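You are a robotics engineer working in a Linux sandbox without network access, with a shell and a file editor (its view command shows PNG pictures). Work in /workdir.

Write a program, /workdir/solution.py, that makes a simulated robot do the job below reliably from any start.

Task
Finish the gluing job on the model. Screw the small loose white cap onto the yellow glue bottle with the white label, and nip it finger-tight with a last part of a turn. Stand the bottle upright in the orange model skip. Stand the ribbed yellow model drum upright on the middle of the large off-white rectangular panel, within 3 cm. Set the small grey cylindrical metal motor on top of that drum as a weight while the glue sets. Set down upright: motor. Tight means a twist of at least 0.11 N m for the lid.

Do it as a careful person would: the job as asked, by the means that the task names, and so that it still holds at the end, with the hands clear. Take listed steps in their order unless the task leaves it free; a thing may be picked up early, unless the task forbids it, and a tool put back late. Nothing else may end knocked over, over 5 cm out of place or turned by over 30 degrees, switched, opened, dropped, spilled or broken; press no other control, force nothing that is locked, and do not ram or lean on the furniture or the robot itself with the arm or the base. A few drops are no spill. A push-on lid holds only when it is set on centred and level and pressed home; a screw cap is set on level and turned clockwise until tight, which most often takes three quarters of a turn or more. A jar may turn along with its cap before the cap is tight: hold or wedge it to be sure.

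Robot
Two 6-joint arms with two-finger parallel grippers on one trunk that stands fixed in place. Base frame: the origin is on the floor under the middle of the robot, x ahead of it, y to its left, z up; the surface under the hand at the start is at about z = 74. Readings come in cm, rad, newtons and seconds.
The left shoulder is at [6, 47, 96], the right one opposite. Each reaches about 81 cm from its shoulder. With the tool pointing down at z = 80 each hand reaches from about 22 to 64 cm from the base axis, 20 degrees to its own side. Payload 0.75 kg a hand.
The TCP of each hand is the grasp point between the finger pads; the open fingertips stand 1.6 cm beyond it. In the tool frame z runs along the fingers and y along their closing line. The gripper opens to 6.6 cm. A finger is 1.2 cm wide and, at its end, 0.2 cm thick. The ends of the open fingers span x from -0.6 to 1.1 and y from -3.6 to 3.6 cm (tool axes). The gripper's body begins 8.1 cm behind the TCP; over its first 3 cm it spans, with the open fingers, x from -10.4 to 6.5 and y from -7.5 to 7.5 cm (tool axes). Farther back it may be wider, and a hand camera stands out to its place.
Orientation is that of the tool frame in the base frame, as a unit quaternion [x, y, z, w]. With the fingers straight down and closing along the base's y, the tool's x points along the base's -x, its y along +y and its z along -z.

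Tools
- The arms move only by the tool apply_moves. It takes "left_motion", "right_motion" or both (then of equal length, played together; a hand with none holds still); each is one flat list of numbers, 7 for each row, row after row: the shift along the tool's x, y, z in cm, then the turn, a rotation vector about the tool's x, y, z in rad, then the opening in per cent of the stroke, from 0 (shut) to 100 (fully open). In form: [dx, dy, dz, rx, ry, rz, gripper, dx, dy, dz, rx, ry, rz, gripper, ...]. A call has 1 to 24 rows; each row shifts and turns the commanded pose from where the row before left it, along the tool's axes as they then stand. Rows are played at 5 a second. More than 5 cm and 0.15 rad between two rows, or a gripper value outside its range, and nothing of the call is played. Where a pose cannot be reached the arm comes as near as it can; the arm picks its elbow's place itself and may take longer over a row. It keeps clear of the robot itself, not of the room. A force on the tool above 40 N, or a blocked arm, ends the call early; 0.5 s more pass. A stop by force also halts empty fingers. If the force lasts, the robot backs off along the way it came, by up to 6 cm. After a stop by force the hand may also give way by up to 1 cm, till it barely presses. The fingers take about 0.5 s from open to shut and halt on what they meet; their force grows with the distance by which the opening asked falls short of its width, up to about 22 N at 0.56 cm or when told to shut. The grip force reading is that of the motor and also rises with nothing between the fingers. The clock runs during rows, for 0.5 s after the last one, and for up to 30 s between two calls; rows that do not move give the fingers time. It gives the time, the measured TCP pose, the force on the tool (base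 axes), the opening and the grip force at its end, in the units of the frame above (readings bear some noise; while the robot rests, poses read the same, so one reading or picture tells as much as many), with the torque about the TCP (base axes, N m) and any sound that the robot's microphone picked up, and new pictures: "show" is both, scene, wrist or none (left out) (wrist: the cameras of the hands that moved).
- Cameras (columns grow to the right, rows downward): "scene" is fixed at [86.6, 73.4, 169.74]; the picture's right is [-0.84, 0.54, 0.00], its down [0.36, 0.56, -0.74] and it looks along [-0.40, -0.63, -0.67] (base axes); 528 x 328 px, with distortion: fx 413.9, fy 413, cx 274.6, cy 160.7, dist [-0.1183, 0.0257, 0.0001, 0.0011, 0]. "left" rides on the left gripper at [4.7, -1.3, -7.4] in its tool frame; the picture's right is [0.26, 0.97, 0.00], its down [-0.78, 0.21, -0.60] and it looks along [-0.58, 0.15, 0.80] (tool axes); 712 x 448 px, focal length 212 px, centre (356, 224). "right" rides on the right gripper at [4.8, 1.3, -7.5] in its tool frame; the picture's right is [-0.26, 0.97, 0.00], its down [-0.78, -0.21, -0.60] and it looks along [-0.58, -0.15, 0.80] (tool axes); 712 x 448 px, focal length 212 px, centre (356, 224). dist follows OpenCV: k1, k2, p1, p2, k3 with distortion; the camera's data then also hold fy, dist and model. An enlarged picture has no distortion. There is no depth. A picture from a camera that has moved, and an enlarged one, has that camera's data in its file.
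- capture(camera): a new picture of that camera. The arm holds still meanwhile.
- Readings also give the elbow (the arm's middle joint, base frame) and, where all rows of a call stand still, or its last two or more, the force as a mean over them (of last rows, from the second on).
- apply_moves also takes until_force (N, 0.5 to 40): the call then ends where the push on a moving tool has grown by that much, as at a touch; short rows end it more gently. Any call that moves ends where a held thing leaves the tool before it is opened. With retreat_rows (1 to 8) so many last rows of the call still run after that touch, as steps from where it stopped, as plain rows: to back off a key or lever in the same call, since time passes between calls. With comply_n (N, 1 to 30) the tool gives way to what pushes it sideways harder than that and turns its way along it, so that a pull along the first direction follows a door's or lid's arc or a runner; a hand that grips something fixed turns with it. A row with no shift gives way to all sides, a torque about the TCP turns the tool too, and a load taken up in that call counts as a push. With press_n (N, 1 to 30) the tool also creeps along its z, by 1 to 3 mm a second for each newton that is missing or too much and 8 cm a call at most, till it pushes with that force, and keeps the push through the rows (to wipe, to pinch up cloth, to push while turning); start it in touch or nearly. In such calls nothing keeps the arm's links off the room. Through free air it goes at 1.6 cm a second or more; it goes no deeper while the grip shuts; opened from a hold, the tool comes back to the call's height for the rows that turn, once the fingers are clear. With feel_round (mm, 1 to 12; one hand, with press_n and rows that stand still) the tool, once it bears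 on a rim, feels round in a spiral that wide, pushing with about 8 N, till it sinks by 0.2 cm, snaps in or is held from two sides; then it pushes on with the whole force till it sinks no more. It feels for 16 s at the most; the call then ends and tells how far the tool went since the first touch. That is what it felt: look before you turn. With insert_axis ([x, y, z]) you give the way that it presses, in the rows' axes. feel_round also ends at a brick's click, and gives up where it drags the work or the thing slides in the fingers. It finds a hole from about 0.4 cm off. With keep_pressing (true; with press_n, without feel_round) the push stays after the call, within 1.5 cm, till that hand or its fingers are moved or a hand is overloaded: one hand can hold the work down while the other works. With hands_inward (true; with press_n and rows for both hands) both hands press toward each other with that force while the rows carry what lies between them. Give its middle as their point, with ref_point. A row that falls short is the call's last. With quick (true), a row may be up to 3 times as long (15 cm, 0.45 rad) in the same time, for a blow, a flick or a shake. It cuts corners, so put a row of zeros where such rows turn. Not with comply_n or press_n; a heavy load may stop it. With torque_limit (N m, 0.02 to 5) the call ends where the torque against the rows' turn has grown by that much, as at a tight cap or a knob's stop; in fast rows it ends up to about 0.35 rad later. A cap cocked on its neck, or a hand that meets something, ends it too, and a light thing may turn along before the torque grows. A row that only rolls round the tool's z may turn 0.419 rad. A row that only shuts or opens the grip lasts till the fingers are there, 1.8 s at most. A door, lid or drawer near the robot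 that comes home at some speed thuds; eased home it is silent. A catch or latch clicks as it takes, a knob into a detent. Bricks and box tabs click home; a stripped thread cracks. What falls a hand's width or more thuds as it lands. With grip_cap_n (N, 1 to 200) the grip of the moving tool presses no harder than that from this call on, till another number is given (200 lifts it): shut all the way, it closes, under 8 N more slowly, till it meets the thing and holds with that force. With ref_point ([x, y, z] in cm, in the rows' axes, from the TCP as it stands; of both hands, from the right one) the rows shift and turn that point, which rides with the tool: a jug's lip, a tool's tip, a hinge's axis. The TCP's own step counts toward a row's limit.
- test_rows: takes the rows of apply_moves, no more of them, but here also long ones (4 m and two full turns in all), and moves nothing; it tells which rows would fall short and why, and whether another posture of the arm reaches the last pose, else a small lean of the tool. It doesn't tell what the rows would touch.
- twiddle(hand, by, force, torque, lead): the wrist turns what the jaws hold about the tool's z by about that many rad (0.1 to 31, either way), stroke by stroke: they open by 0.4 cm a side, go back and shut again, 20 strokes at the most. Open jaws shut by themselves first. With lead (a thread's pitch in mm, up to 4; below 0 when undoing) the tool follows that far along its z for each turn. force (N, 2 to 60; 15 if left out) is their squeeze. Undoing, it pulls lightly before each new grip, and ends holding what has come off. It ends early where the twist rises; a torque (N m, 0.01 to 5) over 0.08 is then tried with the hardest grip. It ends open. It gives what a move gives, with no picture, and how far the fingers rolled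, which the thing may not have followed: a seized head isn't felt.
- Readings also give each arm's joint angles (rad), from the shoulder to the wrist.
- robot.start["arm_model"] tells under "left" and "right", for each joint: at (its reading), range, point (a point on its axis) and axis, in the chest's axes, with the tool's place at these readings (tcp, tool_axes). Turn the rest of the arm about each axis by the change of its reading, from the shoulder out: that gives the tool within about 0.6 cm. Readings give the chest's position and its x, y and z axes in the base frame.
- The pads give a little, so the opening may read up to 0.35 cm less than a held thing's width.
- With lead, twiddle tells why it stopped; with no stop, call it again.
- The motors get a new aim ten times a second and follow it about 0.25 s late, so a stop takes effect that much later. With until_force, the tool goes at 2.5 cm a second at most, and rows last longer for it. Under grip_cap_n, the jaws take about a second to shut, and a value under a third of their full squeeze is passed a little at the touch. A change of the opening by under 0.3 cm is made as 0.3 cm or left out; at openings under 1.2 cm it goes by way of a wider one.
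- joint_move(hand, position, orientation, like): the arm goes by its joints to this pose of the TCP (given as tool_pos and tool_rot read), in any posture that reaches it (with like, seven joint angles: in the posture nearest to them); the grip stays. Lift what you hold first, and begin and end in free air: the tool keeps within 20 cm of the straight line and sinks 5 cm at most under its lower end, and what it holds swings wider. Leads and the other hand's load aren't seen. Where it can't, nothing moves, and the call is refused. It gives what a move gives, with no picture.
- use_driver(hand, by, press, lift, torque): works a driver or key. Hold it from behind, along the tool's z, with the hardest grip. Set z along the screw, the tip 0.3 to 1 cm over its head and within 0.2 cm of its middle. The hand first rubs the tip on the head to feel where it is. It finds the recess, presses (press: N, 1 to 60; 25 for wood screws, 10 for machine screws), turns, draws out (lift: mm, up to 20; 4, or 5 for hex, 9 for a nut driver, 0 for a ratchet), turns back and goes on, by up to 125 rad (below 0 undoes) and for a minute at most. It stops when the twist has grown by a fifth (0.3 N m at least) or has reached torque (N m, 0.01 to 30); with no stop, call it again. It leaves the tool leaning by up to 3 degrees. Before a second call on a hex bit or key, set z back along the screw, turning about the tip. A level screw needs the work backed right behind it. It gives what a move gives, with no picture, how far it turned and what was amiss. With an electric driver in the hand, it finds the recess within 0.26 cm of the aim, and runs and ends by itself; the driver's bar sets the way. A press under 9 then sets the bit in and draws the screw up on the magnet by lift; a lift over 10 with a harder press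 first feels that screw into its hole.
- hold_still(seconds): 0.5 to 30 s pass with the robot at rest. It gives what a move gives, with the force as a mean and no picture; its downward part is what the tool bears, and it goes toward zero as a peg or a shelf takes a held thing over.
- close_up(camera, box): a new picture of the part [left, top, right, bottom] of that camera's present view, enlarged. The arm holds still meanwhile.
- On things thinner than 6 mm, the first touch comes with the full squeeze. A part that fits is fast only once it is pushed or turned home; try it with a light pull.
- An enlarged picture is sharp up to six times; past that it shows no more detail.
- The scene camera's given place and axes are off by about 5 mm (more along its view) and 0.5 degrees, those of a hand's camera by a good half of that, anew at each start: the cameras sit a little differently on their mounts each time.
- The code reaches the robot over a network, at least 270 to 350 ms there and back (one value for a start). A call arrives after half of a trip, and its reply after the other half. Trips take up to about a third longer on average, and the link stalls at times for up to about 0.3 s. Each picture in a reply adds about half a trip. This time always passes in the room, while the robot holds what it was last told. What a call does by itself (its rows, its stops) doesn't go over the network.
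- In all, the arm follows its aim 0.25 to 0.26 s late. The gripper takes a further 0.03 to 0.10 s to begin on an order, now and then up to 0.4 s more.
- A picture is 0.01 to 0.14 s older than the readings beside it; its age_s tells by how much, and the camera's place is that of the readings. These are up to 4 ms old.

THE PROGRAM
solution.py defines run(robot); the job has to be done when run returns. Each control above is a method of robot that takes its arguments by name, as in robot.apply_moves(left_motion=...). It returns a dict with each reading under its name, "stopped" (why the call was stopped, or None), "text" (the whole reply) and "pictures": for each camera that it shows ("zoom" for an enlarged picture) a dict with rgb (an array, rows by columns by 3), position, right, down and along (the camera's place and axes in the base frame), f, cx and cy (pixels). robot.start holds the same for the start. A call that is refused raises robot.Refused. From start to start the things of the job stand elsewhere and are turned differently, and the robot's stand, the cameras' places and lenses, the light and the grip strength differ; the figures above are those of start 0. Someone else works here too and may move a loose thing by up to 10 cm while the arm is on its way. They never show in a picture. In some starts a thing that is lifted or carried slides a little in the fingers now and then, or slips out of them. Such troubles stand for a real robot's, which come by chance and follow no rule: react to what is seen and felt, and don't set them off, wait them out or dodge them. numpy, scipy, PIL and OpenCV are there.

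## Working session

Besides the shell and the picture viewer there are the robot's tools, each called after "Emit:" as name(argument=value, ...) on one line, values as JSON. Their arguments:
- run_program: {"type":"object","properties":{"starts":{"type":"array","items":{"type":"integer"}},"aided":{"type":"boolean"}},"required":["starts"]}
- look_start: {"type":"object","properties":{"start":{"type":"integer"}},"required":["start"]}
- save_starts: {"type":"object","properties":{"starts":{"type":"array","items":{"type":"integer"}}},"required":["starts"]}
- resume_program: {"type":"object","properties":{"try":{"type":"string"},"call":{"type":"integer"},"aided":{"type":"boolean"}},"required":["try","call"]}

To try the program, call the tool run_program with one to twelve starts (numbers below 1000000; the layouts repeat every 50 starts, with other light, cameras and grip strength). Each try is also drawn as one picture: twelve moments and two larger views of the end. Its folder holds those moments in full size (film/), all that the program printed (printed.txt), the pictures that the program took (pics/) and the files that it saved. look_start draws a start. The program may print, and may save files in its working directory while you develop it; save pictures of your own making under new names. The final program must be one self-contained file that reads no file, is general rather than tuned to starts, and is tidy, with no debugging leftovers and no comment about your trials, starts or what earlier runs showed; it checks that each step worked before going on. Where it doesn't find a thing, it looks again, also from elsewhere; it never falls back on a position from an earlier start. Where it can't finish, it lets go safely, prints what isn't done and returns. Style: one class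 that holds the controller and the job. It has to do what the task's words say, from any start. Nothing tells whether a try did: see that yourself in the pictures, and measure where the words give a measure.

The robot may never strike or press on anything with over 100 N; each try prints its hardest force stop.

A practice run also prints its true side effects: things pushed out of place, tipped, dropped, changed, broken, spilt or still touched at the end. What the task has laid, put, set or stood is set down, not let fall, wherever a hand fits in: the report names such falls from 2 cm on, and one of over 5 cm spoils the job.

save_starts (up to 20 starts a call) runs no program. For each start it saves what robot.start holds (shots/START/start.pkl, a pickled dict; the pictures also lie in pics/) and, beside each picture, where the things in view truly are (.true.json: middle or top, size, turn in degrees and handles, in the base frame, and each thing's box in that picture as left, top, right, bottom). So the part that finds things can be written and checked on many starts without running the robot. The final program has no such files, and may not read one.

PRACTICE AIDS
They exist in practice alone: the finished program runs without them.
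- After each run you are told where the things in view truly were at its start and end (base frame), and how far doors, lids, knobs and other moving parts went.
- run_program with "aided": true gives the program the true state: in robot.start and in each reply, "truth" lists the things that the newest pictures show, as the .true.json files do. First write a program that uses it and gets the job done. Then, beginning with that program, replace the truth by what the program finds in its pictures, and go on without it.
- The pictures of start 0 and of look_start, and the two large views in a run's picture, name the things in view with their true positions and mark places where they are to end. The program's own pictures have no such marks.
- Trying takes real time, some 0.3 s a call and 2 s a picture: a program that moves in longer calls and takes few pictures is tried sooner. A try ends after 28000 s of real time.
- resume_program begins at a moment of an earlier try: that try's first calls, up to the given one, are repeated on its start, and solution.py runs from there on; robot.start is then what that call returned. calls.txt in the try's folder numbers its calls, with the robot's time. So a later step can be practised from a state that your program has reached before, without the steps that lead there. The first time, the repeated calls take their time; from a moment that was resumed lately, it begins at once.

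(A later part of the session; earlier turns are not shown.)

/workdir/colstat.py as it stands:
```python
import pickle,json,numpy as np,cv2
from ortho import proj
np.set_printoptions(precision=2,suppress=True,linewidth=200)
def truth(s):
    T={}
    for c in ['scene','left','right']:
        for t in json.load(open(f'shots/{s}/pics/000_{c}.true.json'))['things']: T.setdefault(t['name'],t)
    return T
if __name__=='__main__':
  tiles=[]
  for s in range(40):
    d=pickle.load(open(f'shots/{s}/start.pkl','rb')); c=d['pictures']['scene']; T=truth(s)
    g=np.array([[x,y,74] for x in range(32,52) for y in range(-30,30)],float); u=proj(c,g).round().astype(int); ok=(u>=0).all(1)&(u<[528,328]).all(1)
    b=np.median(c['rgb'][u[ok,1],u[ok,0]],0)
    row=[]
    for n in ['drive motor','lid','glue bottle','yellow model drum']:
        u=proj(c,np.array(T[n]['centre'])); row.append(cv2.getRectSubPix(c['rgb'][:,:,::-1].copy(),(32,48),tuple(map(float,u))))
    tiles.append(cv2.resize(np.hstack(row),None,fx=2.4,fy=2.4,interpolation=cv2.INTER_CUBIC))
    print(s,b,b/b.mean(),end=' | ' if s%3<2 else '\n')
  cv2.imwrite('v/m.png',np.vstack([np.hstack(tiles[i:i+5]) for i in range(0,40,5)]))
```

```bash
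cd /workdir && cat src/e_plan.py src/g_ctrl.py
```

```text
# ---------------------------------------------------------------------------------------------
# Grasps and free room

def hand_bodies(width):
    """The convex bodies of a hand, each as eight corners in the tool's frame."""
    fingers = [finger[section:section + 2].reshape(-1, 3) for finger in finger_corners(width)
               for section in range(len(finger) - 1)]
    return fingers + [np.array(list(itertools.product(*zip(low, high)))) for low, high in HAND_BOXES]


def hand_points(width):
    """Points all over the surface of a hand, in the tool's frame."""
    points = []
    for corners in hand_bodies(width):
        counts = [int(norm(corners[step] - corners[0]) / 1.8) + 2 for step in (4, 2, 1)]
        parts = np.array(list(itertools.product(*(np.linspace(0, 1, count) for count in counts))))
        parts = parts[(parts % 1 == 0).any(1)][:, None]
        points.append(np.where(list(itertools.product((0, 1), repeat=3)), parts, 1 - parts).prod(2) @ corners)
    return np.vstack(points)


def cells_of(points):
    cells = np.rint((points[..., :2] - MAP_CORNER) / MAP_CELL).astype(int)
    return np.clip(cells[..., 0], 0, MAP_SHAPE[0] - 1), np.clip(cells[..., 1], 0, MAP_SHAPE[1] - 1)


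def height_maps(bodies):
    """How high the convex bodies stand over each cell of the map, widened by each of the MARGINS."""
    maps = [np.full(MAP_SHAPE, BENCH_Z, np.float32) for _ in MARGINS]
    for corners in sorted(bodies, key=lambda corners: corners[:, 2].max()):
        hull = cv2.convexHull(np.rint((corners[:, 1::-1] - MAP_CORNER[::-1]) / MAP_CELL).astype(np.int32))
        for heights, margin in zip(maps, MARGINS):
            cv2.fillConvexPoly(heights, hull, float(corners[:, 2].max()))
            cv2.polylines(heights, [hull], True, float(corners[:, 2].max()), int(2 * margin / MAP_CELL))
    return maps


def headroom(points, heights):
    """The least height of a set of points over a height map."""
    return (points[..., 2] - heights[cells_of(points)]).min(-1)


def bearing(arm, point):
    return math.atan2(*(point - arm.shoulder)[1::-1])


def strain(arm, position, axes):
    """How awkward a pose is for an arm: infinite where it is out of reach or twists the forearm."""
    _, shoulder, elbow, twist, bend, _ = posture(arm, position, axes)
    if not 0.68 < elbow < 2.5 or abs(twist) > 0.9 or shoulder > arm.limits[1, 1] - 0.04:
        return math.inf
    return 0.5 * abs(twist) + ramp(elbow, 1.0, 0.65) + ramp(shoulder, 1.05, 1.25) + 0.5 * ramp(abs(bend), 0.25, 0.1)


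def grasp_pose(grasp, foot):
    """The tool's pose for a grasp of an upright thing. swing turns it away from the arm's own direction."""
    axes = tool_axes(bearing(grasp.arm, foot) + grasp.swing, grasp.lean)
    lowest = ((np.array([0.9, 0, FINGERTIP]) - PAD_POINT) @ axes.T)[2]
    return foot + max(grasp.height, 0.3 - lowest) * UP - axes @ PAD_POINT, axes


def grasp_cost(grasp, foot, ground):
    position, axes = grasp_pose(grasp, foot)
    cost = strain(grasp.arm, position, axes) + 0.4 * abs(grasp.swing)
    if cost < math.inf:
        points = position + hand_points(grasp.width) @ axes.T
        cost += sum(fine for heights, fine in zip(ground, (math.inf, 1.5, 0.4)) if headroom(points, heights) < 0.1)
    return cost


def best_grasp(arm, thing, lean, foot, ground, height=None):
    """The best way for an arm to hold a thing at this place with this lean; its cost may be infinite."""
    best = None
    for swing in SWINGS:
        if best is not None and best.cost <= 0.4 * abs(swing):
            break
        grasp = SimpleNamespace(arm=arm, lean=lean, swing=swing, height=height or thing.grip_height,
                                width=min(STROKE, 2 * thing.half[0] + 2.4))
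        grasp.cost = grasp_cost(grasp, foot, ground)
        if best is None or grasp.cost < best.cost:
            best = grasp
    return best


# ---------------------------------------------------------------------------------------------
# The robot and its job

class Setback(Exception):
    """A step did not work out. The job looks at the bench again and goes on from what it finds."""


class GluingJob:
    def __init__(self, robot):
        self.robot = robot
        self.left, self.right = self.arms = [make_arm(name, robot.start) for name in ("left", "right")]
        self.reading = None
        self.take_readings(robot.start)
        for arm in self.arms:
            view = make_view(robot.start["pictures"][arm.name])
            position, axes, _ = read_pose(arm, arm.q)
            arm.camera, arm.camera_axes = (view.position - position) @ axes, axes.T @ view.axes
        self.scene_picture = robot.start["pictures"]["scene"]
        self.scene = make_view(self.scene_picture)
        self.bench_map = self.spots = None
        *self.things, self.neck = make_things()
        self.panel, self.skip, self.drum, self.bottle, self.motor, self.cap = self.things
        self.capped = False

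    # Moving

    def take_readings(self, reply):
        """Note where the joints stand; the pose readings are finer than those of the joints."""
        self.reading = reply
        for arm in self.arms:
            q = np.array(reply[arm.name + "_joint angles"])[JOINTS]
            position, axes, jacobian = read_pose(arm, q)
            read_axes = Rotation.from_quat(reply[arm.name + "_tool_rot"]).as_matrix()
            weights = np.array([0.1, 0.1, 0.1, 1, 1, 1])
            miss = np.r_[reply[arm.name + "_tool_pos"] - position, turn_vector(read_axes @ axes.T)] * weights
            jacobian = jacobian * weights[:, None]
            q = q + np.linalg.solve(jacobian.T @ jacobian + 0.3 * np.eye(6), jacobian.T @ miss)
            if arm.q is not None:
                arm.play = arm.play + arm.q - q
            arm.q, arm.width = q, reply[arm.name + "_grip_width"]

    def play_rows(self, arm, rows, aim=None, **options):
        """Play rows of six numbers with the arm's present opening. aim is where they lead the joints, and
        with what lead. Gives why the arm stopped early, or None."""
        percent = float(np.clip(100 * arm.opening / STROKE, 0, 100))
        for first in range(0, len(rows), 24):
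            motion = [float(value) for row in rows[first:first + 24] for value in (*row, percent)]
            reply = self.robot.apply_moves(**{arm.name + "_motion": motion}, **options)
            stopped = reply["stopped"] or ("out of reach" if "out of reach" in reply["text"] else None)
            if stopped:
                break
        arm.q, arm.play = aim or (arm.q, arm.play)
        self.take_readings(reply)
        if stopped or "press_n" in options:
            arm.play = SAG
        return stopped

    def follow(self, arm, path, touch=False):
        """Lead the joints along a path; in a short move through free air, learn their friction."""
        rows, play, run = rows_along(arm, path)
        reversed_, short = play * arm.play < -0.5 * arm.band ** 2, np.abs(path - arm.q).max() < 0.25
        stopped = self.play_rows(arm, rows, (path[-1], play))
        if stopped:
            raise Setback(f"the {arm.name} arm stopped: {stopped}")
        if not touch:
            shortfall = (path[-1] - arm.q) * np.sign(run) * reversed_ * short
            arm.band = np.clip(arm.band + 0.3 * shortfall, 0.5 * JOINT_PLAY, 1.8 * JOINT_PLAY)
            arm.play = np.where(np.abs(run) > 0.002, np.sign(run) * arm.band, np.clip(arm.play, -arm.band, arm.band))

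    def relax(self, arm, play=np.zeros(6)):
        """Take the push off a hand that bears on something, but for this lead of its joints."""
        (position, axes, _), (goal, goal_axes, _) = read_pose(arm, arm.q + arm.play), read_pose(arm, arm.q + play)
        row = np.r_[(goal - position) @ axes, turn_vector(axes.T @ goal_axes)] / 2
        self.play_rows(arm, [row, row], (arm.q, play))

    def roll(self, arm, angle, step, **options):
        """Turn the last joint alone. Gives why it stopped early, or None."""
        count = math.ceil(abs(angle) / step)
        aim = arm.q + [0, 0, 0, 0, 0, angle * np.sign(arm.axes[5] @ arm.tcp_axes[:, 2])], arm.play
        return self.play_rows(arm, [[0, 0, 0, 0, 0, angle / count]] * count, aim, **options)

    def pose(self, arm):
        return true_pose(arm, arm.q)[:2]

    def move(self, arm, *poses, step=2.5, touch=False):
        """Go straight from pose to pose, with a gentle start and stop."""
        poses = [self.pose(arm), *poses]
        spins = [turn_vector(after[1] @ before[1].T) for before, after in zip(poses, poses[1:])]
        way = np.cumsum([0] + [max(norm(after[0] - before[0]) / step, norm(spin) / 0.1, 1e-3)
                               for before, after, spin in zip(poses, poses[1:], spins)])
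        q, path = arm.q, []
        for stop in np.interp(eased(way[-1]) * way[-1], way, np.arange(len(way))):
            leg = min(int(stop), len(spins) - 1)
            (start, axes), end, part = poses[leg], poses[leg + 1][0], stop - leg
            q = solve_joints(arm, start + (end - start) * part, turn(spins[leg] * part) @ axes, q)
            path.append(q)
        self.follow(arm, path, touch)

    def settle(self, arm, position, axes, tolerance=0.15):
        """Go to a pose nearby, and again while friction leaves the hand short of it."""
        for _ in range(4):
            now, now_axes = self.pose(arm)
            if norm(now - position) < tolerance and norm(turn_vector(axes @ now_axes.T)[:2]) < 0.02:
                break
            self.move(arm, (position, axes), step=1.5)

    def ground(self, arm, *without, hands=True):
        """Height maps of all that an arm has to keep clear of."""
        bodies = [body for thing in self.things if thing.position is not None and thing is not arm.held
                  and all(thing is not other for other in without) for body in bodies_of(thing)]
        return height_maps(bodies + (self.hand_in_place(self.other(arm)) if hands else []))

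    def hand_in_place(self, arm):
        position, axes = self.pose(arm)
        return [position + body @ axes.T for body in hand_bodies(arm.width)]

    def other(self, arm):
        return self.left if arm is self.right else self.right

    def sweep(self, arm, goal):
        """Go straight to a posture. Rows cannot lead the wrist through its straight position, so that
        stretch is left to the robot's own joint move."""
        start, bends = arm.q, np.clip([arm.q[4], goal[4]], -0.25, 0.25)
        if bends[0] != bends[1]:
            enter, leave = (start + (goal - start) * (bend - start[4]) / (goal[4] - start[4]) for bend in bends)
            self.follow(arm, joint_path(arm, start, enter))
            position, axes, _ = read_pose(arm, leave)
            reply = self.robot.joint_move(hand=arm.name, position=position.tolist(), like=np.insert(leave, 2, 0).tolist(),
                                          orientation=Rotation.from_matrix(axes).as_quat().tolist())
            arm.q, arm.play = leave, np.zeros(6)
            self.take_readings(reply)
        self.follow(arm, joint_path(arm, arm.q, goal))

    def travel(self, arm, position, axes):
        """Bring an empty hand to a pose: up as far as needed, across by the joints, and down."""
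        heights, (start, start_axes) = self.ground(arm)[1], self.pose(arm)
        for level in BENCH_Z + np.array([8, 12, 16, 20, 25, 30]):
            ends = [np.r_[place[:2], max(place[2], level)] for place in (start, position)]
            first = solve_joints(arm, ends[0], start_axes, arm.q)
            last = solve_joints(arm, ends[1], axes, posture(arm, ends[1], axes))
            if all(headroom(place + hand_points(STROKE) @ turned.T, heights) > 1.0
                   for place, turned, _ in (true_pose(arm, q) for q in joint_path(arm, first, last))):
                break
        if ends[0][2] > start[2]:
            self.move(arm, (ends[0], start_axes))
        self.sweep(arm, last)
        if ends[1][2] > position[2]:
            self.move(arm, (position, axes))

    def park(self, arm):
        position = PARK * [1, arm.side, 1]
        if norm(self.pose(arm)[0] - position) > 3:
            self.travel(arm, position, tool_axes(bearing(arm, position)))

    def set_opening(self, arm, width):
        arm.opening = width
        self.play_rows(arm, [[0] * 6])

    # Looking

    def hand_view(self, arm, picture):
        position, axes = self.pose(arm)
        view = make_view(picture, axes @ arm.camera_axes, position + axes @ arm.camera)
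        for body in hand_bodies(arm.width)[:-len(HAND_BOXES)]:
            blank_out(view.clear, view, position + body @ axes.T, view.f * 0.012)
        return view

    def capture(self, arm):
        return self.hand_view(arm, self.robot.capture(camera=arm.name)["pictures"][arm.name])

    def scene_view(self, points):
        """An enlarged picture from the scene camera that holds these points, without the robot's arms."""
        local = (points - self.scene.position) @ make_view(self.scene_picture).axes
        rays = local[:, :2] / local[:, 2:]
        k1, k2 = self.scene_picture.get("dist", (0, 0))[:2]
        spread = np.minimum((rays ** 2).sum(1, keepdims=True), 1.0)
        pixels = self.scene.f * rays * (1 + k1 * spread + k2 * spread ** 2) + self.scene.centre
        picture = self.robot.close_up(camera="scene", box=zoom_box(pixels, self.scene.size))["pictures"]["zoom"]
        view = make_view(picture, self.scene.axes, self.scene.position)
        for arm in self.arms:
            position, axes = self.pose(arm)
            wrist, elbow = position - WRIST_LENGTH * axes[:, 2], np.array(self.reading[arm.name + "_elbow"])
            links = [np.vstack([end + 4 * np.vstack([np.eye(3), -np.eye(3)]) for end in (elbow, joint)])
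                     for joint in (wrist, arm.shoulder)]
            for body in links + self.hand_in_place(arm):
                blank_out(view.clear, view, body, view.f * 0.002)
        return view

    def scene_views(self):
        return [self.scene_view(on_bench(list(itertools.product(xs, ys)))) for xs, ys in SCENE_TILES]

    def hand_views(self, height):
        """Pictures of the bench from both hands, which then go back to rest."""
        views = []
        for arm in self.arms:
            for x, y, lean in LOOKOUTS:
                self.travel(arm, np.array([x, y * arm.side, height]), tool_axes(0, lean))
                views.append(self.look(arm))
            self.park(arm)
        return views

    def look(self, arm):
        """A picture from a hand, which also corrects what is known of the hand's pose."""
        view = self.capture(arm)
        cov = register(view, self.bench_map, 1.2)
        if cov is not None:
            learn_pose(arm, view, cov)
            position, axes = self.pose(arm)
            view.position, view.axes = position + axes @ arm.camera, axes @ arm.camera_axes
        return view

    def map_bench(self):
        """Look over the bench with all three cameras and bring them into one frame. Gives the views."""
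        shots = []
        for arm in self.arms:
            self.park(arm)
        for arm in self.arms:
            pictures = [self.robot.start["pictures"][arm.name]]
            for x, y, lean in LOOKOUTS:
                self.travel(arm, np.array([x, y * arm.side, LOOKOUT_Z]), tool_axes(0, lean))
                pictures.append(self.robot.capture(camera=arm.name)["pictures"][arm.name])
                shots.append((arm, arm.q, pictures[-1]))
            arm.camera = locate_camera(arm, [make_view(picture) for picture in pictures])
            self.park(arm)
        scene_views = self.scene_views()
        hand_views, now = [], [arm.q for arm in self.arms]
        for arm, arm.q, picture in shots:
            hand_views.append(self.hand_view(arm, picture))
        scene_map = merge_textures([bench_texture(view) for view in scene_views])
        tilt = scene_tilt(self.scene, scene_map, [view for view in hand_views if register(view, scene_map, 4.0) is not None])
        for view in scene_views + [self.scene]:
            view.axes = tilt @ view.axes
        texture, seen = merge_textures([bench_texture(view) for view in scene_views])
        self.bench_map, matched = (texture, seen / 8), []
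        for (arm, arm.q, _), view in zip(shots, hand_views):
            cov = register(view, self.bench_map, 4.0)
            if cov is not None:
                learn_pose(arm, view, cov)
                matched.append(view)
        self.left.q, self.right.q = now
        bare = bare_bench(self.bench_map, matched)
        room, inland = (ndimage.distance_transform_edt(area)[::16, ::16] * MAP_CELL
                        for area in (bare, ndimage.binary_fill_holes(bare)))
        self.spots = map_points(np.argwhere((room > 3.0) & (inland > 4.5)) * 16)
        self.bench_map = merge_textures([self.bench_map] + [bench_texture(view) for view in matched])
        return scene_views + matched

    def footing(self, thing, place):
        """A place at the height of what a thing would stand on there."""
        for support, floor in ((self.panel, self.panel.height), (self.skip, SKIP_FLOOR)):
            if thing.round and support.position is not None:
                if (np.abs((place - support.position) @ support.axes)[:2] < support.half).all():
                    return on_bench(place, floor)
        return on_bench(place)

    def fit_standing(self, thing, views, position, axes):
        """Fit an upright thing near a pose, leaving out what the round things before it hide."""
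        others = [other for other in self.things if other is not thing and other.round and other.position is not None]
        top, open_views = position + thing.height * UP, []
        for view in views:
            nearer = [other for other in others
                      if norm(other.position + other.height * UP - view.position) < norm(top - view.position)]
            open_views.append(masked(view, [body for other in nearer for body in bodies_of(other)]))
        return fit_upright(open_views, thing, position, axes)

    def search(self, thing, views, near=None):
        """Search the views for a thing, apart from the others. Gives the best telling fit, or None."""
        def allowed(places):
            result = (np.abs(places - WORK_MIDDLE)[..., :2] < SEARCH_AREA).all(-1)
            if near is not None:
                result &= norm((places - near)[..., :2]) < 14
            for other in self.things:
                if other is not thing and thing.round and other.round and other.position is not None:
                    result &= norm((places - other.position)[..., :2]) > other.half[0] + 0.5
            return result
        fits = []
        for place, axes in likely_poses(views, thing, allowed)[:12 if near is None else 4]:
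            fits.append(self.fit_standing(thing, views, self.footing(thing, place), axes))
            if fits[-1].score > SURE:
                break
        return best_of(fits, thing.telling)

    def find(self, thing, views, near=None):
        """Fit a thing where it was last seen or where the job puts it, or else search for it."""
        poses = [] if thing.position is None else [(thing.position, thing.axes)]
        if thing.round and near is None and self.carrier(thing).position is not None and not self.in_place(thing):
            poses.append((self.goal(thing), np.eye(3)))
        fits = [self.fit_standing(thing, views, *pose) for pose in poses]
        if near is not None and math.isnan(fits[0].score):
            return None if thing.round else SimpleNamespace(position=thing.position, axes=thing.axes, score=0.0)
        return best_of(fits, thing.telling) or self.search(thing, views, near) or best_of(fits, FAIR)
```

```bash
cd /workdir && cat src/h_job.py
```

```text
    def survey(self, views):
        """Find all things in the views. Gives those that were not found."""
        for thing in self.things:
            fit = self.find(thing, views)
            thing.position, thing.axes = (fit.position, fit.axes) if fit else (None, np.eye(3))
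        return [thing for thing in self.things if thing.position is None]

    def loose_things(self):
        return [thing for thing in self.things if all(thing is not arm.held for arm in self.arms)]

    def watch(self, arm, *needed):
        """Look from a hand and bring up to date how it holds its load and where the things in view stand.
        The needed things have to be seen, and none may have been moved."""
        view = self.look(arm)
        if arm.held is not None:
            self.measure_load(arm, view)
        for thing in self.loose_things():
            wanted, fit = any(thing is other for other in needed), self.find(thing, [view], thing.position)
            if fit is None and wanted:
                raise Setback(f"the {thing.name} is not where it was")
            moved = fit is not None and norm(fit.position - thing.position) > 1.5
            if wanted or (moved and fit.score > SURE):
                thing.position, thing.axes = fit.position, fit.axes
                if moved:
                    raise Setback(f"the {thing.name} has been moved")

    def measure_load(self, arm, view):
        """Measure how a thing sits between the fingers; it may have slid or swung about the pads.
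        Against a background of its own colour only a clear change counts."""
        thing, (position, axes) = arm.held, self.pose(arm)
        if not self.grips(arm, thing):
            raise Setback(f"the {thing.name} has slipped out of the fingers")
        thing.position, thing.axes = position + axes @ arm.load, axes @ arm.load_axes
        spread = np.zeros((6, 6))
        spread[:3, :3], spread[3:, 3:] = axes * [0.4, 0.1, 0.4], axes * [0.02, 0.08, 0.02]
        spread[:3, 3:] = np.cross(spread[3:, 3:].T, thing.position - position - axes @ PAD_POINT).T
        doubt = spread @ spread.T
        kept = fit_outline([view], thing, thing.position, thing.axes, 0.02 * doubt, 0.2)
        slides = (0.0,) if kept.score > SURE else np.arange(0, thing.height - arm.grasp.height + 1.2, 0.7)
        fit = best_of([fit_outline([view], thing, thing.position - slide * UP, thing.axes, doubt, 0.6) for slide in slides],
                      min(SURE, max(FAIR, kept.score) + 0.2))
        if fit is not None:
            slide, thing.position, thing.axes = norm(fit.position - thing.position), fit.position, fit.axes
            arm.load, arm.load_axes = (fit.position - position) @ axes, axes.T @ fit.axes
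            if slide > 0.8:
                raise Setback(f"the {thing.name} has slid in the fingers")

    def grips(self, arm, thing):
        return arm.opening == 0 and abs(arm.width - 2 * thing.half[0]) < 0.6

    # Handling things

    def reach_for(self, thing, grasp):
        """Put the open fingers round a standing thing, and shut them."""
        arm = grasp.arm
        position, axes = grasp_pose(grasp, thing.position)
        hover = (thing.height - grasp.height + 3.5) * UP
        arm.opening = grasp.width
        self.travel(arm, position + hover, axes)
        self.watch(arm, thing)
        position, axes = grasp_pose(grasp, thing.position)
        self.settle(arm, position + hover, axes, 0.4)
        self.move(arm, (position + 0.8 * UP, axes), step=1.5)
        self.watch(arm, thing)
        self.settle(arm, *grasp_pose(grasp, thing.position))
        self.set_opening(arm, 0.0)
        if not self.grips(arm, thing):
            raise Setback(f"the fingers have missed the {thing.name}")

    def pick_up(self, thing, grasp):
        arm = grasp.arm
        self.reach_for(thing, grasp)
        position, axes = self.pose(arm)
        arm.held, arm.grasp = thing, grasp
        arm.load, arm.load_axes = (thing.position - position) @ axes, axes.T @ thing.axes
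        arm.load[1] = 0.0
        self.move(arm, (position + (CARRY_HEIGHT + 0.3) * UP, axes), step=1.0, touch=True)
        self.watch(arm)

    def carry_pose(self, grasp, foot, swing):
        """The tool's pose at which its load is upright at a place."""
        arm = grasp.arm
        axes = tool_axes(bearing(arm, foot) + swing, grasp.lean)
        axes = turn(np.cross(axes @ arm.load_axes[:, 2], UP)) @ axes
        return foot - axes @ arm.load, axes

    def carry(self, grasp, goal, *needed):
        """Carry the load to above a goal, round the other things rather than over them, and look on the
        way. goal is a function, as each look may correct it."""
        arm = grasp.arm
        for _ in range(10):
            path = self.carry_path(grasp, goal())
            self.move(arm, *path[:7])
            self.watch(arm, *(needed if len(path) <= 7 else ()))
            if len(path) <= 7:
                return
        raise Setback(f"the {arm.held.name} did not get to its place")

    def carry_path(self, grasp, goal):
        arm = grasp.arm
        ground = [heights + EXTRA_HEIGHT * (heights > BENCH_Z) for heights in self.ground(arm)]
        start, axes = arm.held.position, self.pose(arm)[1]
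        swing = wrap(math.atan2(-axes[0, 1], axes[1, 1]) - bearing(arm, start))
        points = np.vstack([hand_points(2 * arm.held.half[0]), arm.load + arm.held.parts[0][::3] @ arm.load_axes.T])
        detours = norm(self.spots - on_bench(start)) + norm(self.spots - on_bench(goal)) - norm((goal - start)[:2])
        best = None
        for via in [(start + goal) / 2, *self.spots[(detours > 0.5) & (detours < 10)][::3]]:
            corners = on_bench([start, via, goal])
            way = np.r_[0, np.cumsum(norm(np.diff(corners, axis=0)) + 1e-6)]
            stops = np.linspace(0, way[-1], int(max(way[-1] / 2, abs(grasp.swing - swing) / 0.15)) + 2)
            feet = np.array([np.interp(stops, way, column) for column in corners.T]).T
            poses = [self.carry_pose(grasp, foot, angle)
                     for foot, angle in zip(feet, np.linspace(swing, grasp.swing, len(feet)))]
            lifts = np.array([CARRY_HEIGHT - headroom(place + points @ turned.T, ground[int(2 < stop < way[-1] - 2)])
                              for (place, turned), stop in zip(poses, stops)])
            lifts = ndimage.maximum_filter1d(lifts, 3)
            poses = [(place + lift * UP, turned) for (place, turned), lift in zip(poses, lifts)]
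            cost = way[-1] * np.mean(1 + 0.1 * lifts ** 2) + 100 * any(strain(arm, *pose) == math.inf for pose in poses)
            if best is None or cost < best[0]:
                best = cost, poses
        return best[1]

    def set_down(self, grasp, foot):
        """Stand the load at a place below it, let go and rise."""
        arm, thing = grasp.arm, grasp.arm.held
        position, axes = self.carry_pose(grasp, foot, grasp.swing)
        self.settle(arm, np.r_[position[:2], self.pose(arm)[0][2]], axes, 0.3)
        self.move(arm, (position + 0.7 * UP, axes), step=1.5)
        self.measure_load(arm, self.look(arm))
        position, axes = self.carry_pose(grasp, foot, grasp.swing)
        self.settle(arm, position + 0.6 * UP, axes, 0.2)
        self.move(arm, (position - 0.3 * UP, axes), step=0.6, touch=True)
        position, axes = self.pose(arm)
        thing.position, thing.axes = np.r_[(position + axes @ arm.load)[:2], foot[2]], np.eye(3)
        self.let_go(arm, grasp.width, thing.height - grasp.height + 3.5)
        self.watch(arm, thing)

    def let_go(self, arm, width, rise):
        position, axes = self.pose(arm)
        arm.held = None
        self.relax(arm)
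        self.set_opening(arm, width)
        self.move(arm, (position + rise * UP, axes), step=1.5, touch=True)

    def plan_transfer(self, thing, start, goal, grounds=None):
        """The best pair of grasps, of one arm and one lean, that takes a thing from start to goal."""
        best = SimpleNamespace(cost=math.inf)
        for arm, ground in zip(self.arms, grounds or [self.ground(self.left, thing, hands=False)] * 2):
            for lean in LEANS:
                if 3 * lean >= best.cost:
                    break
                take = best_grasp(arm, thing, lean, start, ground)
                if take.cost + 3 * lean < best.cost:
                    leave = best_grasp(arm, thing, lean, goal, ground)
                    if take.cost + leave.cost + 3 * lean < best.cost:
                        best = SimpleNamespace(cost=take.cost + leave.cost + 3 * lean, take=take, leave=leave)
        return best

    def transfer(self, thing, plan, goal, *needed):
        self.park(self.other(plan.take.arm))
        self.pick_up(thing, plan.take)
        self.carry(plan.leave, goal, *needed)
        self.set_down(plan.leave, goal())

    def deliver(self, thing):
        """Bring a thing to its goal, or to a place on the way from which another grasp takes it there."""
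        start, goal = thing.position, self.goal(thing)
        grounds = [self.ground(self.left, thing, hands=False)] * 2
        best, stop = self.plan_transfer(thing, start, goal, grounds), None
        cost = best.cost
        spots = self.free_spots(thing)[::2]
        detours = 0.03 * (norm(spots - start) + norm(spots - goal) - norm(goal - start))
        for index in np.argsort(detours):
            if RELAY_COST + detours[index] < cost and norm(spots[index] - start) > 3:
                first = self.plan_transfer(thing, start, spots[index], grounds)
                total = RELAY_COST + detours[index] + first.cost
                total += self.plan_transfer(thing, spots[index], goal, grounds).cost if total < cost else 0
                if total < cost:
                    cost, best, stop = total, first, spots[index]
        if cost == math.inf:
            raise Setback(f"there is no room to move the {thing.name}")
        if stop is None:
            self.transfer(thing, best, lambda: self.goal(thing), self.carrier(thing))
        else:
            self.transfer(thing, best, lambda: stop)
```

```bash
cd /workdir && cat src/i_cap.py src/j_main.py dev.py
```

```text
    # Capping

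    def plan_capping(self):
        """The best place to cap the bottle at, with the grasps of the hand that holds it and of the hand
        that turns the cap, and the moves that bring bottle and cap to where these hands can take them."""
        bottle, options = self.bottle, []
        for holder in self.arms:
            ground = self.ground(holder, bottle, self.cap, hands=False)
            for site in [bottle.position, *self.free_spots(bottle)]:
                top = site + (NECK_TOP + 1) * UP
                cost = strain(self.other(holder), top, tool_axes(0)) + strain(self.other(holder), top + 4 * UP, tool_axes(0))
                if cost < math.inf:
                    hold = best_grasp(holder, bottle, HOLD_LEAN, site, ground, HOLD_HEIGHT)
                    distance = norm(site - bottle.position)
                    options.append((cost / 2 + hold.cost + 0.02 * distance + RELAY_COST * (distance > 0), site, hold))
        best = SimpleNamespace(cost=math.inf)
        for cost, site, hold in sorted(options, key=lambda option: option[0])[:25]:
            if cost < best.cost:
                move = None if site is bottle.position else self.plan_transfer(bottle, bottle.position, site)
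                cost += 0 if move is None else move.cost / 2
            if cost < best.cost:
                plan = self.plan_cap(site, hold)
                if cost + plan.cost < best.cost:
                    best, best.cost, best.bottle_move = plan, cost + plan.cost, move
        return best

    def plan_cap(self, site, hold):
        """Where the cap has to stand to be taken from straight above while the other hand holds the bottle."""
        cap, capper, home = self.cap, self.other(hold.arm), self.bottle.position
        if self.in_place(cap):
            return SimpleNamespace(cost=0.0, site=site, hold=hold, cap_move=None)
        position, axes = grasp_pose(hold, site)
        self.bottle.position = site
        bodies = [body for thing in self.things if thing is not cap for body in bodies_of(thing)]
        ground = height_maps(bodies + [position + body @ axes.T for body in hand_bodies(hold.width)])
        options = []
        for spot in [cap.position, *self.free_spots(cap)]:
            if norm(spot - site) < 22 or spot is cap.position:
                take = best_grasp(capper, cap, 0.0, spot, ground)
                options.append((take.cost + 0.03 * norm(spot - site) + RELAY_COST * (spot is not cap.position), spot, take))
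        best = SimpleNamespace(cost=math.inf)
        for cost, spot, take in sorted(options, key=lambda option: option[0])[:6]:
            if cost < best.cost:
                move = None if spot is cap.position else self.plan_transfer(cap, cap.position, spot)
                cost += 0 if move is None else move.cost / 2
                if cost < best.cost:
                    best = SimpleNamespace(cost=cost, site=site, hold=hold, spot=spot, take=take, cap_move=move)
        self.bottle.position = home
        return best

    def free_spots(self, thing):
        """Places on the bare bench where a thing can stand well apart from the others."""
        heights = height_maps([body for other in self.loose_things() if other is not thing for body in bodies_of(other)])
        taken = ndimage.distance_transform_edt(heights[0] <= BENCH_Z) * MAP_CELL < thing.half[0] + 1.5
        return self.spots[~taken[cells_of(self.spots)]]

    def hold_bottle(self, grasp):
        """Take the standing bottle from the side. A level hand sees no bench, so it steers by the bottle."""
        arm, bottle = grasp.arm, self.bottle
        arm.opening = grasp.width
        steep = tool_axes(bearing(arm, bottle.position), 0.6)
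        self.travel(arm, bottle.position + 7 * UP - 10 * steep[:, 2], steep)
        self.watch(arm, bottle)
        foot = bottle.position
        position, axes = grasp_pose(grasp, foot)
        self.travel(arm, position + 7 * UP, axes)
        for lift in (3.0, 0.8):
            self.settle(arm, position + lift * UP, axes, 0.4)
            foot = self.find_neck(self.capture(arm), foot, 0.3)
            position, axes = grasp_pose(grasp, foot)
        self.settle(arm, position, axes)
        self.set_opening(arm, 0.0)
        if not self.grips(arm, bottle):
            raise Setback("the fingers have missed the bottle")
        self.relax(arm, SAG / 2)

    def find_neck(self, view, foot, height_doubt):
        """Where a view puts the foot of the bottle, by the yellow part above its label."""
        fit = fit_outline([view], self.neck, foot, np.eye(3), np.diag([0.5, 0.5, height_doubt, 0.01, 0.01, 0]) ** 2, 0.6)
        if not fit.score > self.neck.telling:
            raise Setback("the bottle is not where it was")
        return fit.position

    def capping_grasp(self, hold):
        """The grasp of the cap on the neck, rolled so that its strokes keep clear of the holding hand."""
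        arm, foot = self.other(hold.arm), self.bottle.position
        swing = wrap(bearing(hold.arm, foot) + hold.swing - bearing(arm, foot))
        limit = arm.limits[5, 1] - FREE_ROLL - 0.11
        return SimpleNamespace(arm=arm, lean=0.0, swing=np.clip(swing, -limit, limit) + FREE_ROLL, width=3.4)

    def set_cap_on(self, grasp):
        """Centre the cap just over the neck, feel it down onto the thread and leave it there."""
        arm = grasp.arm

        def over_neck(gap):
            return self.carry_pose(grasp, self.bottle.position + (NECK_TOP + gap) * UP, grasp.swing)
        for attempt in range(12):
            self.move(arm, over_neck(0.4), step=0.6)
            self.watch(arm, self.bottle)
            if norm((self.cap.position - self.bottle.position)[:2]) < 0.18 + 0.02 * attempt:
                self.play_rows(arm, [[0] * 6] * 3, press_n=8, feel_round=4)
                position, axes = self.pose(arm)
                if (position + axes @ arm.load - self.bottle.position)[2] < NECK_TOP - 0.5 * CAP_DEPTH:
                    arm.held, self.cap.position, self.cap.axes = None, self.goal(self.cap), np.eye(3)
                    return
            self.move(arm, over_neck(1.3), step=0.8, touch=True)
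        raise Setback("the cap did not go onto the neck")

    def stroke_start(self, grasp):
        foot = self.bottle.position
        return foot + (NECK_TOP - 0.7 + FINGERTIP) * UP, tool_axes(bearing(grasp.arm, foot) + grasp.swing)

    def tighten(self, grasp):
        """Turn the cap clockwise, stroke by stroke, till its twist stops the wrist; then nip it."""
        arm, start = grasp.arm, self.stroke_start(grasp)
        for _ in range(14):
            self.relax(arm)
            self.set_opening(arm, grasp.width)
            self.roll(arm, turn_vector(self.pose(arm)[1].T @ start[1])[2], 0.3)
            self.settle(arm, *start, tolerance=0.3)
            self.set_opening(arm, 0.0)
            if not self.grips(arm, self.cap):
                raise Setback("the cap has left the neck")
            if self.roll(arm, 2 * FREE_ROLL, 0.1, torque_limit=STOP_TORQUE) or self.twist(arm) > NIP_TORQUE:
                for _ in range(6):
                    self.roll(arm, 0.05, 0.05)
                    if self.twist(arm) > NIP_TORQUE and self.twist(arm, fresh=True) > NIP_TORQUE:
                        return
        raise Setback("the cap does not get tight")

    def twist(self, arm, fresh=False):
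        """The torque against a clockwise turn of a hand that points down."""
        if fresh:
            self.take_readings(self.robot.hold_still(seconds=0.5))
        return self.reading[arm.name + "_wrist_torque"][2]

    def cap_bottle(self):
        """Bring bottle and cap to where both hands can work, or if they are there, screw the cap on."""
        bottle, cap = self.bottle, self.cap
        plan = self.plan_capping()
        if plan.cost == math.inf:
            raise Setback("there is no room to cap the bottle")
        if plan.bottle_move is not None:
            return self.transfer(bottle, plan.bottle_move, lambda: plan.site)
        if plan.cap_move is not None:
            return self.transfer(cap, plan.cap_move, lambda: plan.spot)
        holder, grasp = plan.hold.arm, self.capping_grasp(plan.hold)
        self.park(grasp.arm)
        self.hold_bottle(plan.hold)
        if self.in_place(cap):
            grasp.arm.opening = grasp.width
            position, axes = self.stroke_start(grasp)
            self.travel(grasp.arm, position + 3 * UP, axes)
            self.watch(grasp.arm, bottle)
        else:
            self.pick_up(cap, plan.take)
            self.carry(grasp, lambda: bottle.position + NECK_TOP * UP, bottle)
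            self.set_cap_on(grasp)
        self.tighten(grasp)
        self.capped, self.things = True, self.things[:-1]
        bottle.parts[1] = cap.parts[0] + (NECK_TOP - CAP_DEPTH - 0.3) * UP
        bottle.height = bottle.parts[1][:, 2].max()
        self.let_go(grasp.arm, grasp.width, 4.0)
        self.park(grasp.arm)
        self.let_go(holder, STROKE, 7.0)
        self.park(holder)

    # The job

    def carrier(self, thing):
        """What a thing is to end on or in."""
        return {"cap": self.bottle, "bottle": self.skip, "drum": self.panel, "motor": self.drum}[thing.name]

    def goal(self, thing):
        carrier = self.carrier(thing)
        height = {"cap": NECK_TOP - CAP_DEPTH, "bottle": SKIP_FLOOR}.get(thing.name, carrier.height)
        return carrier.position + height * UP

    def in_place(self, thing):
        if thing.position is None or self.carrier(thing).position is None:
            return False
        offset = thing.position - self.goal(thing)
        return abs(offset[2]) < 0.5 and norm(offset) < (1.0 if self.carrier(thing).round else 2.0)

    def open_steps(self):
        """What is not done yet, in its order."""
        steps = [(self.capped, "screw the cap on", self.cap_bottle)]
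        steps += [(self.in_place(thing), f"stand the {thing.name} on the {self.carrier(thing).name}",
                   functools.partial(self.deliver, thing)) for thing in (self.bottle, self.drum, self.motor)]
        return [(words, step) for done, words, step in steps if not done]

    def take_stock(self):
        """Find all things from the scene camera; look from the hands as well while any is missing."""
        views = self.scene_views()
        lost = self.survey(views)
        for height in (LOOKOUT_Z, LOOKOUT_Z - 7):
            if lost:
                close = self.hand_views(height)
                lost = self.survey(views + close) and self.survey(close)
        if lost:
            raise Setback("not found: " + ", ".join(thing.name for thing in lost))

    def put_aside(self, arm):
        """Stand the load on the nearest free place."""
        thing, ground = arm.held, self.ground(arm)
        spots = self.free_spots(thing)
        for spot in spots[np.argsort(norm(spots - thing.position))]:
            grasp = best_grasp(arm, thing, arm.grasp.lean, spot, ground)
            if grasp.cost < 1.5:
                self.carry(grasp, lambda: spot)
                return self.set_down(grasp, spot)

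    def clear_hands(self):
        """Stand down what a hand still holds, and bring both hands to rest, the upper one first."""
        for arm in sorted(self.arms, key=lambda arm: -self.pose(arm)[0][2]):
            if arm.held is not None:
                self.take_readings(self.robot.hold_still(seconds=1.0))
                if self.grips(arm, arm.held):
                    self.put_aside(arm)
                else:
                    arm.held.position, arm.held = None, None
            if arm.opening == 0:
                self.let_go(arm, min(STROKE, arm.width + 2.4), 5.0)
            self.park(arm)

    def run(self):
        known = not self.survey(self.map_bench())
        for _ in range(12):
            try:
                if known:
                    for _ in range(12):
                        for _, step in self.open_steps()[:1]:
                            step()
                self.clear_hands()
                self.take_stock()
                if not self.open_steps():
                    return
                known = True
            except (Setback, self.robot.Refused) as setback:
                print("Setback:", setback)
                known = False
        print("Not done:", "; ".join(words for words, _ in self.open_steps()))


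def run(robot):
    GluingJob(robot).run()
import sys,pickle,time; sys.path.insert(0,'/workdir')
import job
from job import *
np.set_printoptions(precision=2,suppress=True,linewidth=170)
NAMES={'bottle':'glue bottle','cap':'lid','drum':'yellow model drum','motor':'drive motor','panel':'spare floor panel','skip':'model skip'}
LAST=[]
def dump_last(name='last.pkl'):
    pickle.dump(LAST,open(name,'wb')); a,f=LAST[-1]; print('last fit',a[1].name,a[2],f.position,f.score); overlay(a[0][0],[(a[1],f.position,f.axes)],'last.png')
class Spy:
    """passes calls on, keeps the truth and a log"""
    def __init__(s,robot):
        s.r=robot; s.start=robot.start; s.Refused=robot.Refused; s.truth={}; s.n=0; s.keep(robot.start)
    def keep(s,r):
        for t in r.get('truth',None) or []:
            o=s.truth.get(t['name'])
            if o and t['name'] in NAMES.values() and (norm(np.subtract(o['centre'],t['centre']))>1 or abs(o['tilt']-t['tilt'])>4): print('      truth',s.n,t['name'],o['centre'],'>',t['centre'],'tilt',t['tilt'])
            s.truth[t['name']]=t
    def __getattr__(s,name):
        f=getattr(s.r,name)
        def g(**k):
            r=f(**k); s.n+=1; s.keep(r); s.last=r
            if r.get('stopped') or r.get('sound') or 'sound' in r['text']: print('      call',s.n,name,'STOP',r.get('stopped'),[l for l in r['text'].split('\n') if 'sound' in l or 'heard' in l])
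            return r
        return g
def overlay(v,items,name):
    im=v.rgb.copy(); k=2 if im.shape[1]<600 else 1.5
    im[v.clear==0]=im[v.clear==0]//2+np.array([0,0,40],np.uint8)
    im=cv2.resize(im,None,fx=k,fy=k,interpolation=cv2.INTER_CUBIC)
    for th,pos,ax in items:
        pts,n=outline(v,th,pos,ax,120)
        for p in (project(v,pos+pts@ax.T)+0.5)*k-0.5: cv2.circle(im,(int(round(p[0])),int(round(p[1]))),1,(255,0,255),-1)
    cv2.imwrite(name,im[...,::-1])
def where(J,arm): 
    p,a=J.pose(arm); return '%s %s z%s'%(arm.name,p,a[:,2])
def save(J,name):
    r=J.robot; J.robot=None; pickle.dump(J,open(name,'wb')); J.robot=r; print('saved',name,'at call',r.n)
def load(robot,name):
    J=pickle.load(open(name,'rb')); J.robot=Spy(robot)
    for t,n in zip(J.things+[J.neck],make_things()):
        vars(t).update({k:v for k,v in vars(n).items() if k not in('position','axes') and not(k in vars(t) and t.name=='bottle' and getattr(J,'capped',0))})
    return J
def trace(J,pics=True):
    """print what the looks give and save overlays"""
    R=J.robot; cls=type(J); st={'i':0}
    if getattr(cls,'_traced',False): return
    cls._traced=True
    look0=cls.look; reg0=job.register; fit0=job.fit_outline
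    def look(self,arm):
        b=self.pose(arm); s=arm.seen_at; v=look0(self,arm); st['v']=v; st['i']+=1; st['items']=[]; a=self.pose(arm)
        print('  look',st['i'],'call',self.robot.n,arm.name,a[0],'REG FAILED' if arm.seen_at is s else 'shift %s %.1fdeg'%(a[0]-b[0],np.degrees(norm(turn_vector(a[1]@b[1].T)))))
        return v
    ml0=cls.measure_load
    def measure_load(self,arm,view):
        l=arm.load.copy(); th=arm.held
        try: ml0(self,arm,view)
        finally:
            if pics: overlay(view,[(th,th.position,th.axes)],'o%02d_load.png'%st['i'])
        t=self.robot.truth.get(NAMES[th.name],{})
        print('    load',th.name,arm.load,'d',arm.load-l,'tilt',np.degrees(np.cross(UP,th.axes[:,2]))[:2],'z %.2f'%th.position[2],'true',t.get('foot_top_z'),t.get('tilt'),'score %.2f'%st['fit'].score,'w',arm.width,'all',[round(float(f.score),2) for a,f in LAST[-6:] if a[1] is th and a[0][0] is view])
    def fit_outline(*a):
        st['fit']=fit0(*a); LAST[:]=LAST[-5:]+[(a,st['fit'])]; return st['fit']
    job.fit_outline=fit_outline
    w0=cls.watch
    def watch(self,arm,*needed):
        old={t.name:t.position.copy() for t in self.loose_things() if t.position is not None}; m=None
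        try: m=w0(self,arm,*needed)
        finally:
            if pics: overlay(st['v'],[(t,t.position,t.axes) for t in self.things if t.position is not None],'o%02d.png'%st['i'])
            for t in self.loose_things():
                if t.name in old and norm(t.position-old[t.name])>0: print('    seen',t.name,t.position,'d',(t.position-old[t.name])[:2],'true',self.robot.truth.get(NAMES[t.name],{}).get('centre'))
        return m
    fn0=cls.find_neck
    def find_neck(self,view,foot,*a):
        try: return fn0(self,view,foot,*a)
        finally:
            f=st['fit']; st['i']+=1; print('    neck call',self.robot.n,f.position,'d',f.position-foot,'score %.2f'%f.score,'cam',view.position)
            if pics: overlay(view,[(self.neck,f.position,f.axes)],'o%02d_neck.png'%st['i'])
    cls.find_neck=find_neck
    cls.look,cls.measure_load,cls.watch=look,measure_load,watch
def handpic(J,name,pts):
    v=J.scene_view(pts); im=cv2.resize(v.rgb,None,fx=2,fy=2,interpolation=cv2.INTER_CUBIC)
    for H in J.arms:
        p,a=J.pose(H)
        for b in hand_bodies(H.width): cv2.polylines(im,[cv2.convexHull((project(v,p+b@a.T)*2+.5).astype(np.int32))],True,(0,255,255))
    cv2.imwrite(name,im[...,::-1])

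def tr(R,n):
    t=R.truth[NAMES[n]]; return '%s %s z%s yaw %s tilt %s %s'%(n,t['centre'][:2],t['foot_top_z'],t['yaw'],t['tilt'],{k:v for k,v in t.items() if k not in('name','centre','size','yaw','tilt','foot_top_z','box')} or '')
def say(r): print('   >>',' | '.join(l for l in r['text'].split('\n') if not l.startswith(('left_','right_','chest','time_s','truth')))[:500])
def devrun(robot,pics=False,J=None):
    import io,contextlib,traceback
    R=Spy(robot) if J is None else J.robot; J=J or GluingJob(R); trace(J,pics); cls=type(J); brief=[]
    def wrapm(name,sv=False):
        f=getattr(cls,name)
        def g(self,*a,**k):
            if sv: save(self,'J%03d.pkl'%self.robot.n)
            d=' '.join(getattr(x,'name','') for x in a); print('==',name,d,'call',self.robot.n,'t',self.reading['time_s'])
            if name=='transfer':
                p=a[1]; s='%s %s l%d c%.1f %s>%s'%(a[0].name,p.take.arm.name[0],np.degrees(p.take.lean),p.cost,a[0].position[:2].round(),a[2]()[:2].round()); print('  ',s); brief.append(s)
            try: r=f(self,*a,**k)
            except (Setback,self.robot.Refused) as e:
                if not getattr(e,'seen',0):
                    e.seen=1; brief.append('!! %s @%d: %s'%(name,self.robot.n,e)); print(brief[-1]); traceback.print_exc(file=sys.stdout)
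                    pickle.dump(LAST,open('last%03d.pkl'%self.robot.n,'wb'))
                raise
            if name in('set_cap_on','tighten','take_stock'): brief.append('%s@%d'%(name,self.robot.n))
            return r
        setattr(cls,name,g)
    for n in('cap_bottle','deliver','clear_hands','take_stock'): wrapm(n,True)
    for n in('transfer','hold_bottle','pick_up','carry','set_down','set_cap_on','tighten','put_aside'): wrapm(n)
    roll0=cls.roll
    def roll(self,arm,angle,step,**k):
        r=roll0(self,arm,angle,step,**k); c=self.robot.truth.get('lid',{})
        if angle>0: print('    roll %.2f'%angle,'stop' if r else '','T',self.twist(arm),'q6 %.2f'%arm.q[5],'grip',self.reading[arm.name+'_grip_force'],'tip',self.pose(arm)[0]-self.bottle.position-FINGERTIP*UP)
        return r
    cls.roll=roll
    with open('log.txt','w') as f, contextlib.redirect_stdout(f):
        try: J.run() if J.bench_map is None else J.work()
        except Exception as e: traceback.print_exc(file=f); brief.append('CRASH %r'%e); save(J,'crash.pkl')
    print(' | '.join(brief)); print('open:',[w for w,_ in J.open_steps()])
```

View /workdir/start0/pics/000_scene.png

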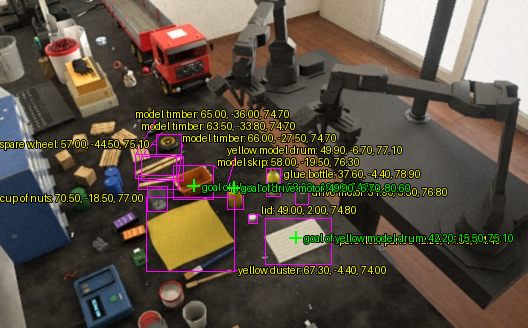

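```bash
cd /workdir; ls runs | tail -30; cat t21.py dataset.py offl.py ed.py
```

```text
024_start0
024_start1
024_start2
024_start4
024_start5
024_start6
024_start7
024_start8
025_start5
026_start5
027_start2
028_start2
029_start6
030_start10
030_start11
030_start12
030_start13
030_start5
030_start6
030_start8
030_start9
031_start10
032_start14
032_start15
032_start16
032_start17
032_start18
032_start19
032_start20
032_start8
from dataset import *
for s in sys.argv[1:]:
    J,views,T=get(s); t0=time.time(); line='%s:'%s
    for name,vs in (('all',views),('scene',views[:6]),('hand',views[6:])):
        for t in J.things: t.position=None; t.axes=np.eye(3)
        lost=J.survey(vs)
        bad=[(t.name,t.position[:2].round()) for t in J.things if t.position is not None and NAMES[t.name] in T and norm(t.position[:2]-T[NAMES[t.name]]['centre'][:2])>1.5]
        if lost or bad: line+=' %s: lost %s bad %s;'%(name,[t.name for t in lost],bad)
    print(line,'%.0fs'%(time.time()-t0),flush=True)
"""rebuild the first survey's views of a run: data/<start>.pkl = (J, views, truth)"""
from dev import *
import glob,json,os,re,colstat
from PIL import Image
def pic(f):
    d=json.load(open(f[:-4]+'.json')); d['rgb']=np.array(Image.open(f).convert('RGB')); return d
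class Fake:
    def __init__(s,files): s.files=list(files)
    def close_up(s,**k): return {'pictures':{'zoom':pic(s.files.pop(0))}}
def build(run):
    f=sorted(glob.glob(run+'/J*.pkl'))
    if not f: return
    J=pickle.load(open(f[0],'rb')); ps=[p for p in sorted(glob.glob(run+'/pics/*.png')) if '/000_' not in p]
    J.robot=Fake([p for p in ps if 'zoom' in p][:6]); views=J.scene_views(); J.robot=None
    for p in [p for p in ps if 'zoom' not in p][:6]:
        arm=J.left if 'left' in p else J.right; d=pic(p); v=make_view(d)
        def mask(v):
            axes=v.axes@arm.camera_axes.T; position=v.position-axes@arm.camera; v.clear[:]=1
            for body in hand_bodies(STROKE)[:-len(HAND_BOXES)]: blank_out(v.clear,v,position+body@axes.T,v.f*0.012)
        mask(v)
        if register(v,J.bench_map,4.0) is not None: views.append(v)
    for v in views: v.bench=None
    return J,views
def get(s):
    J,views=pickle.load(open('data/%s.pkl'%s,'rb')); new=make_things()
    *J.things,J.neck=new; J.panel,J.skip,J.drum,J.bottle,J.motor,J.cap=J.things
    return J,views,colstat.truth(int(s)%50)
if __name__=='__main__':
    os.makedirs('data',exist_ok=True)
    for run in sorted(glob.glob('runs/0[2-9]*_start*')+glob.glob('runs/[1-9]*_start*'))[::-1]:
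        s=run.split('start')[1]
        if int(run[5:8])>=23 and not os.path.exists('data/%s.pkl'%s) and os.path.exists(run+'/J022.pkl'):
            r=build(run); pickle.dump(r,open('data/%s.pkl'%s,'wb')); print(s,len(r[1]),end='; ',flush=True)
from dev import *
import colstat
def world(s):
    class R: start=pickle.load(open('shots/%d/start.pkl'%s,'rb'))
    J=GluingJob(R); T=colstat.truth(s)
    for t in J.things:
        x=T[NAMES[t.name]]; t.position=on_bench(x['centre']); t.axes=turn([0,0,np.radians(x['yaw'])*(not t.round)])
    g=on_bench(np.dstack(np.mgrid[32:56:2,-30:42:2]).reshape(-1,2))
    J.spots=g; 
    h=height_maps([b for t in J.things for b in bodies_of(t)])[0]
    J.spots=g[(ndimage.distance_transform_edt(h<=BENCH_Z)*MAP_CELL>3.5)[cells_of(g)]]
    return J
def d(m): return '-' if m is None else '%s lean%d c%.1f'%(m.take.arm.name[0],np.degrees(m.take.lean),m.cost)
def sub(f,a,b):
    f='/workdir/src/'+f; s=open(f).read(); assert s.count(a)==1,(f,a,s.count(a)); open(f,'w').write(s.replace(a,b))
def between(f,a,b,new):
    f='/workdir/src/'+f; s=open(f).read(); assert s.count(a)==1,(f,a); i=s.index(a); j=s.index(b,i+1) if b else len(s); open(f,'w').write(s[:i]+new+s[j:])
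```

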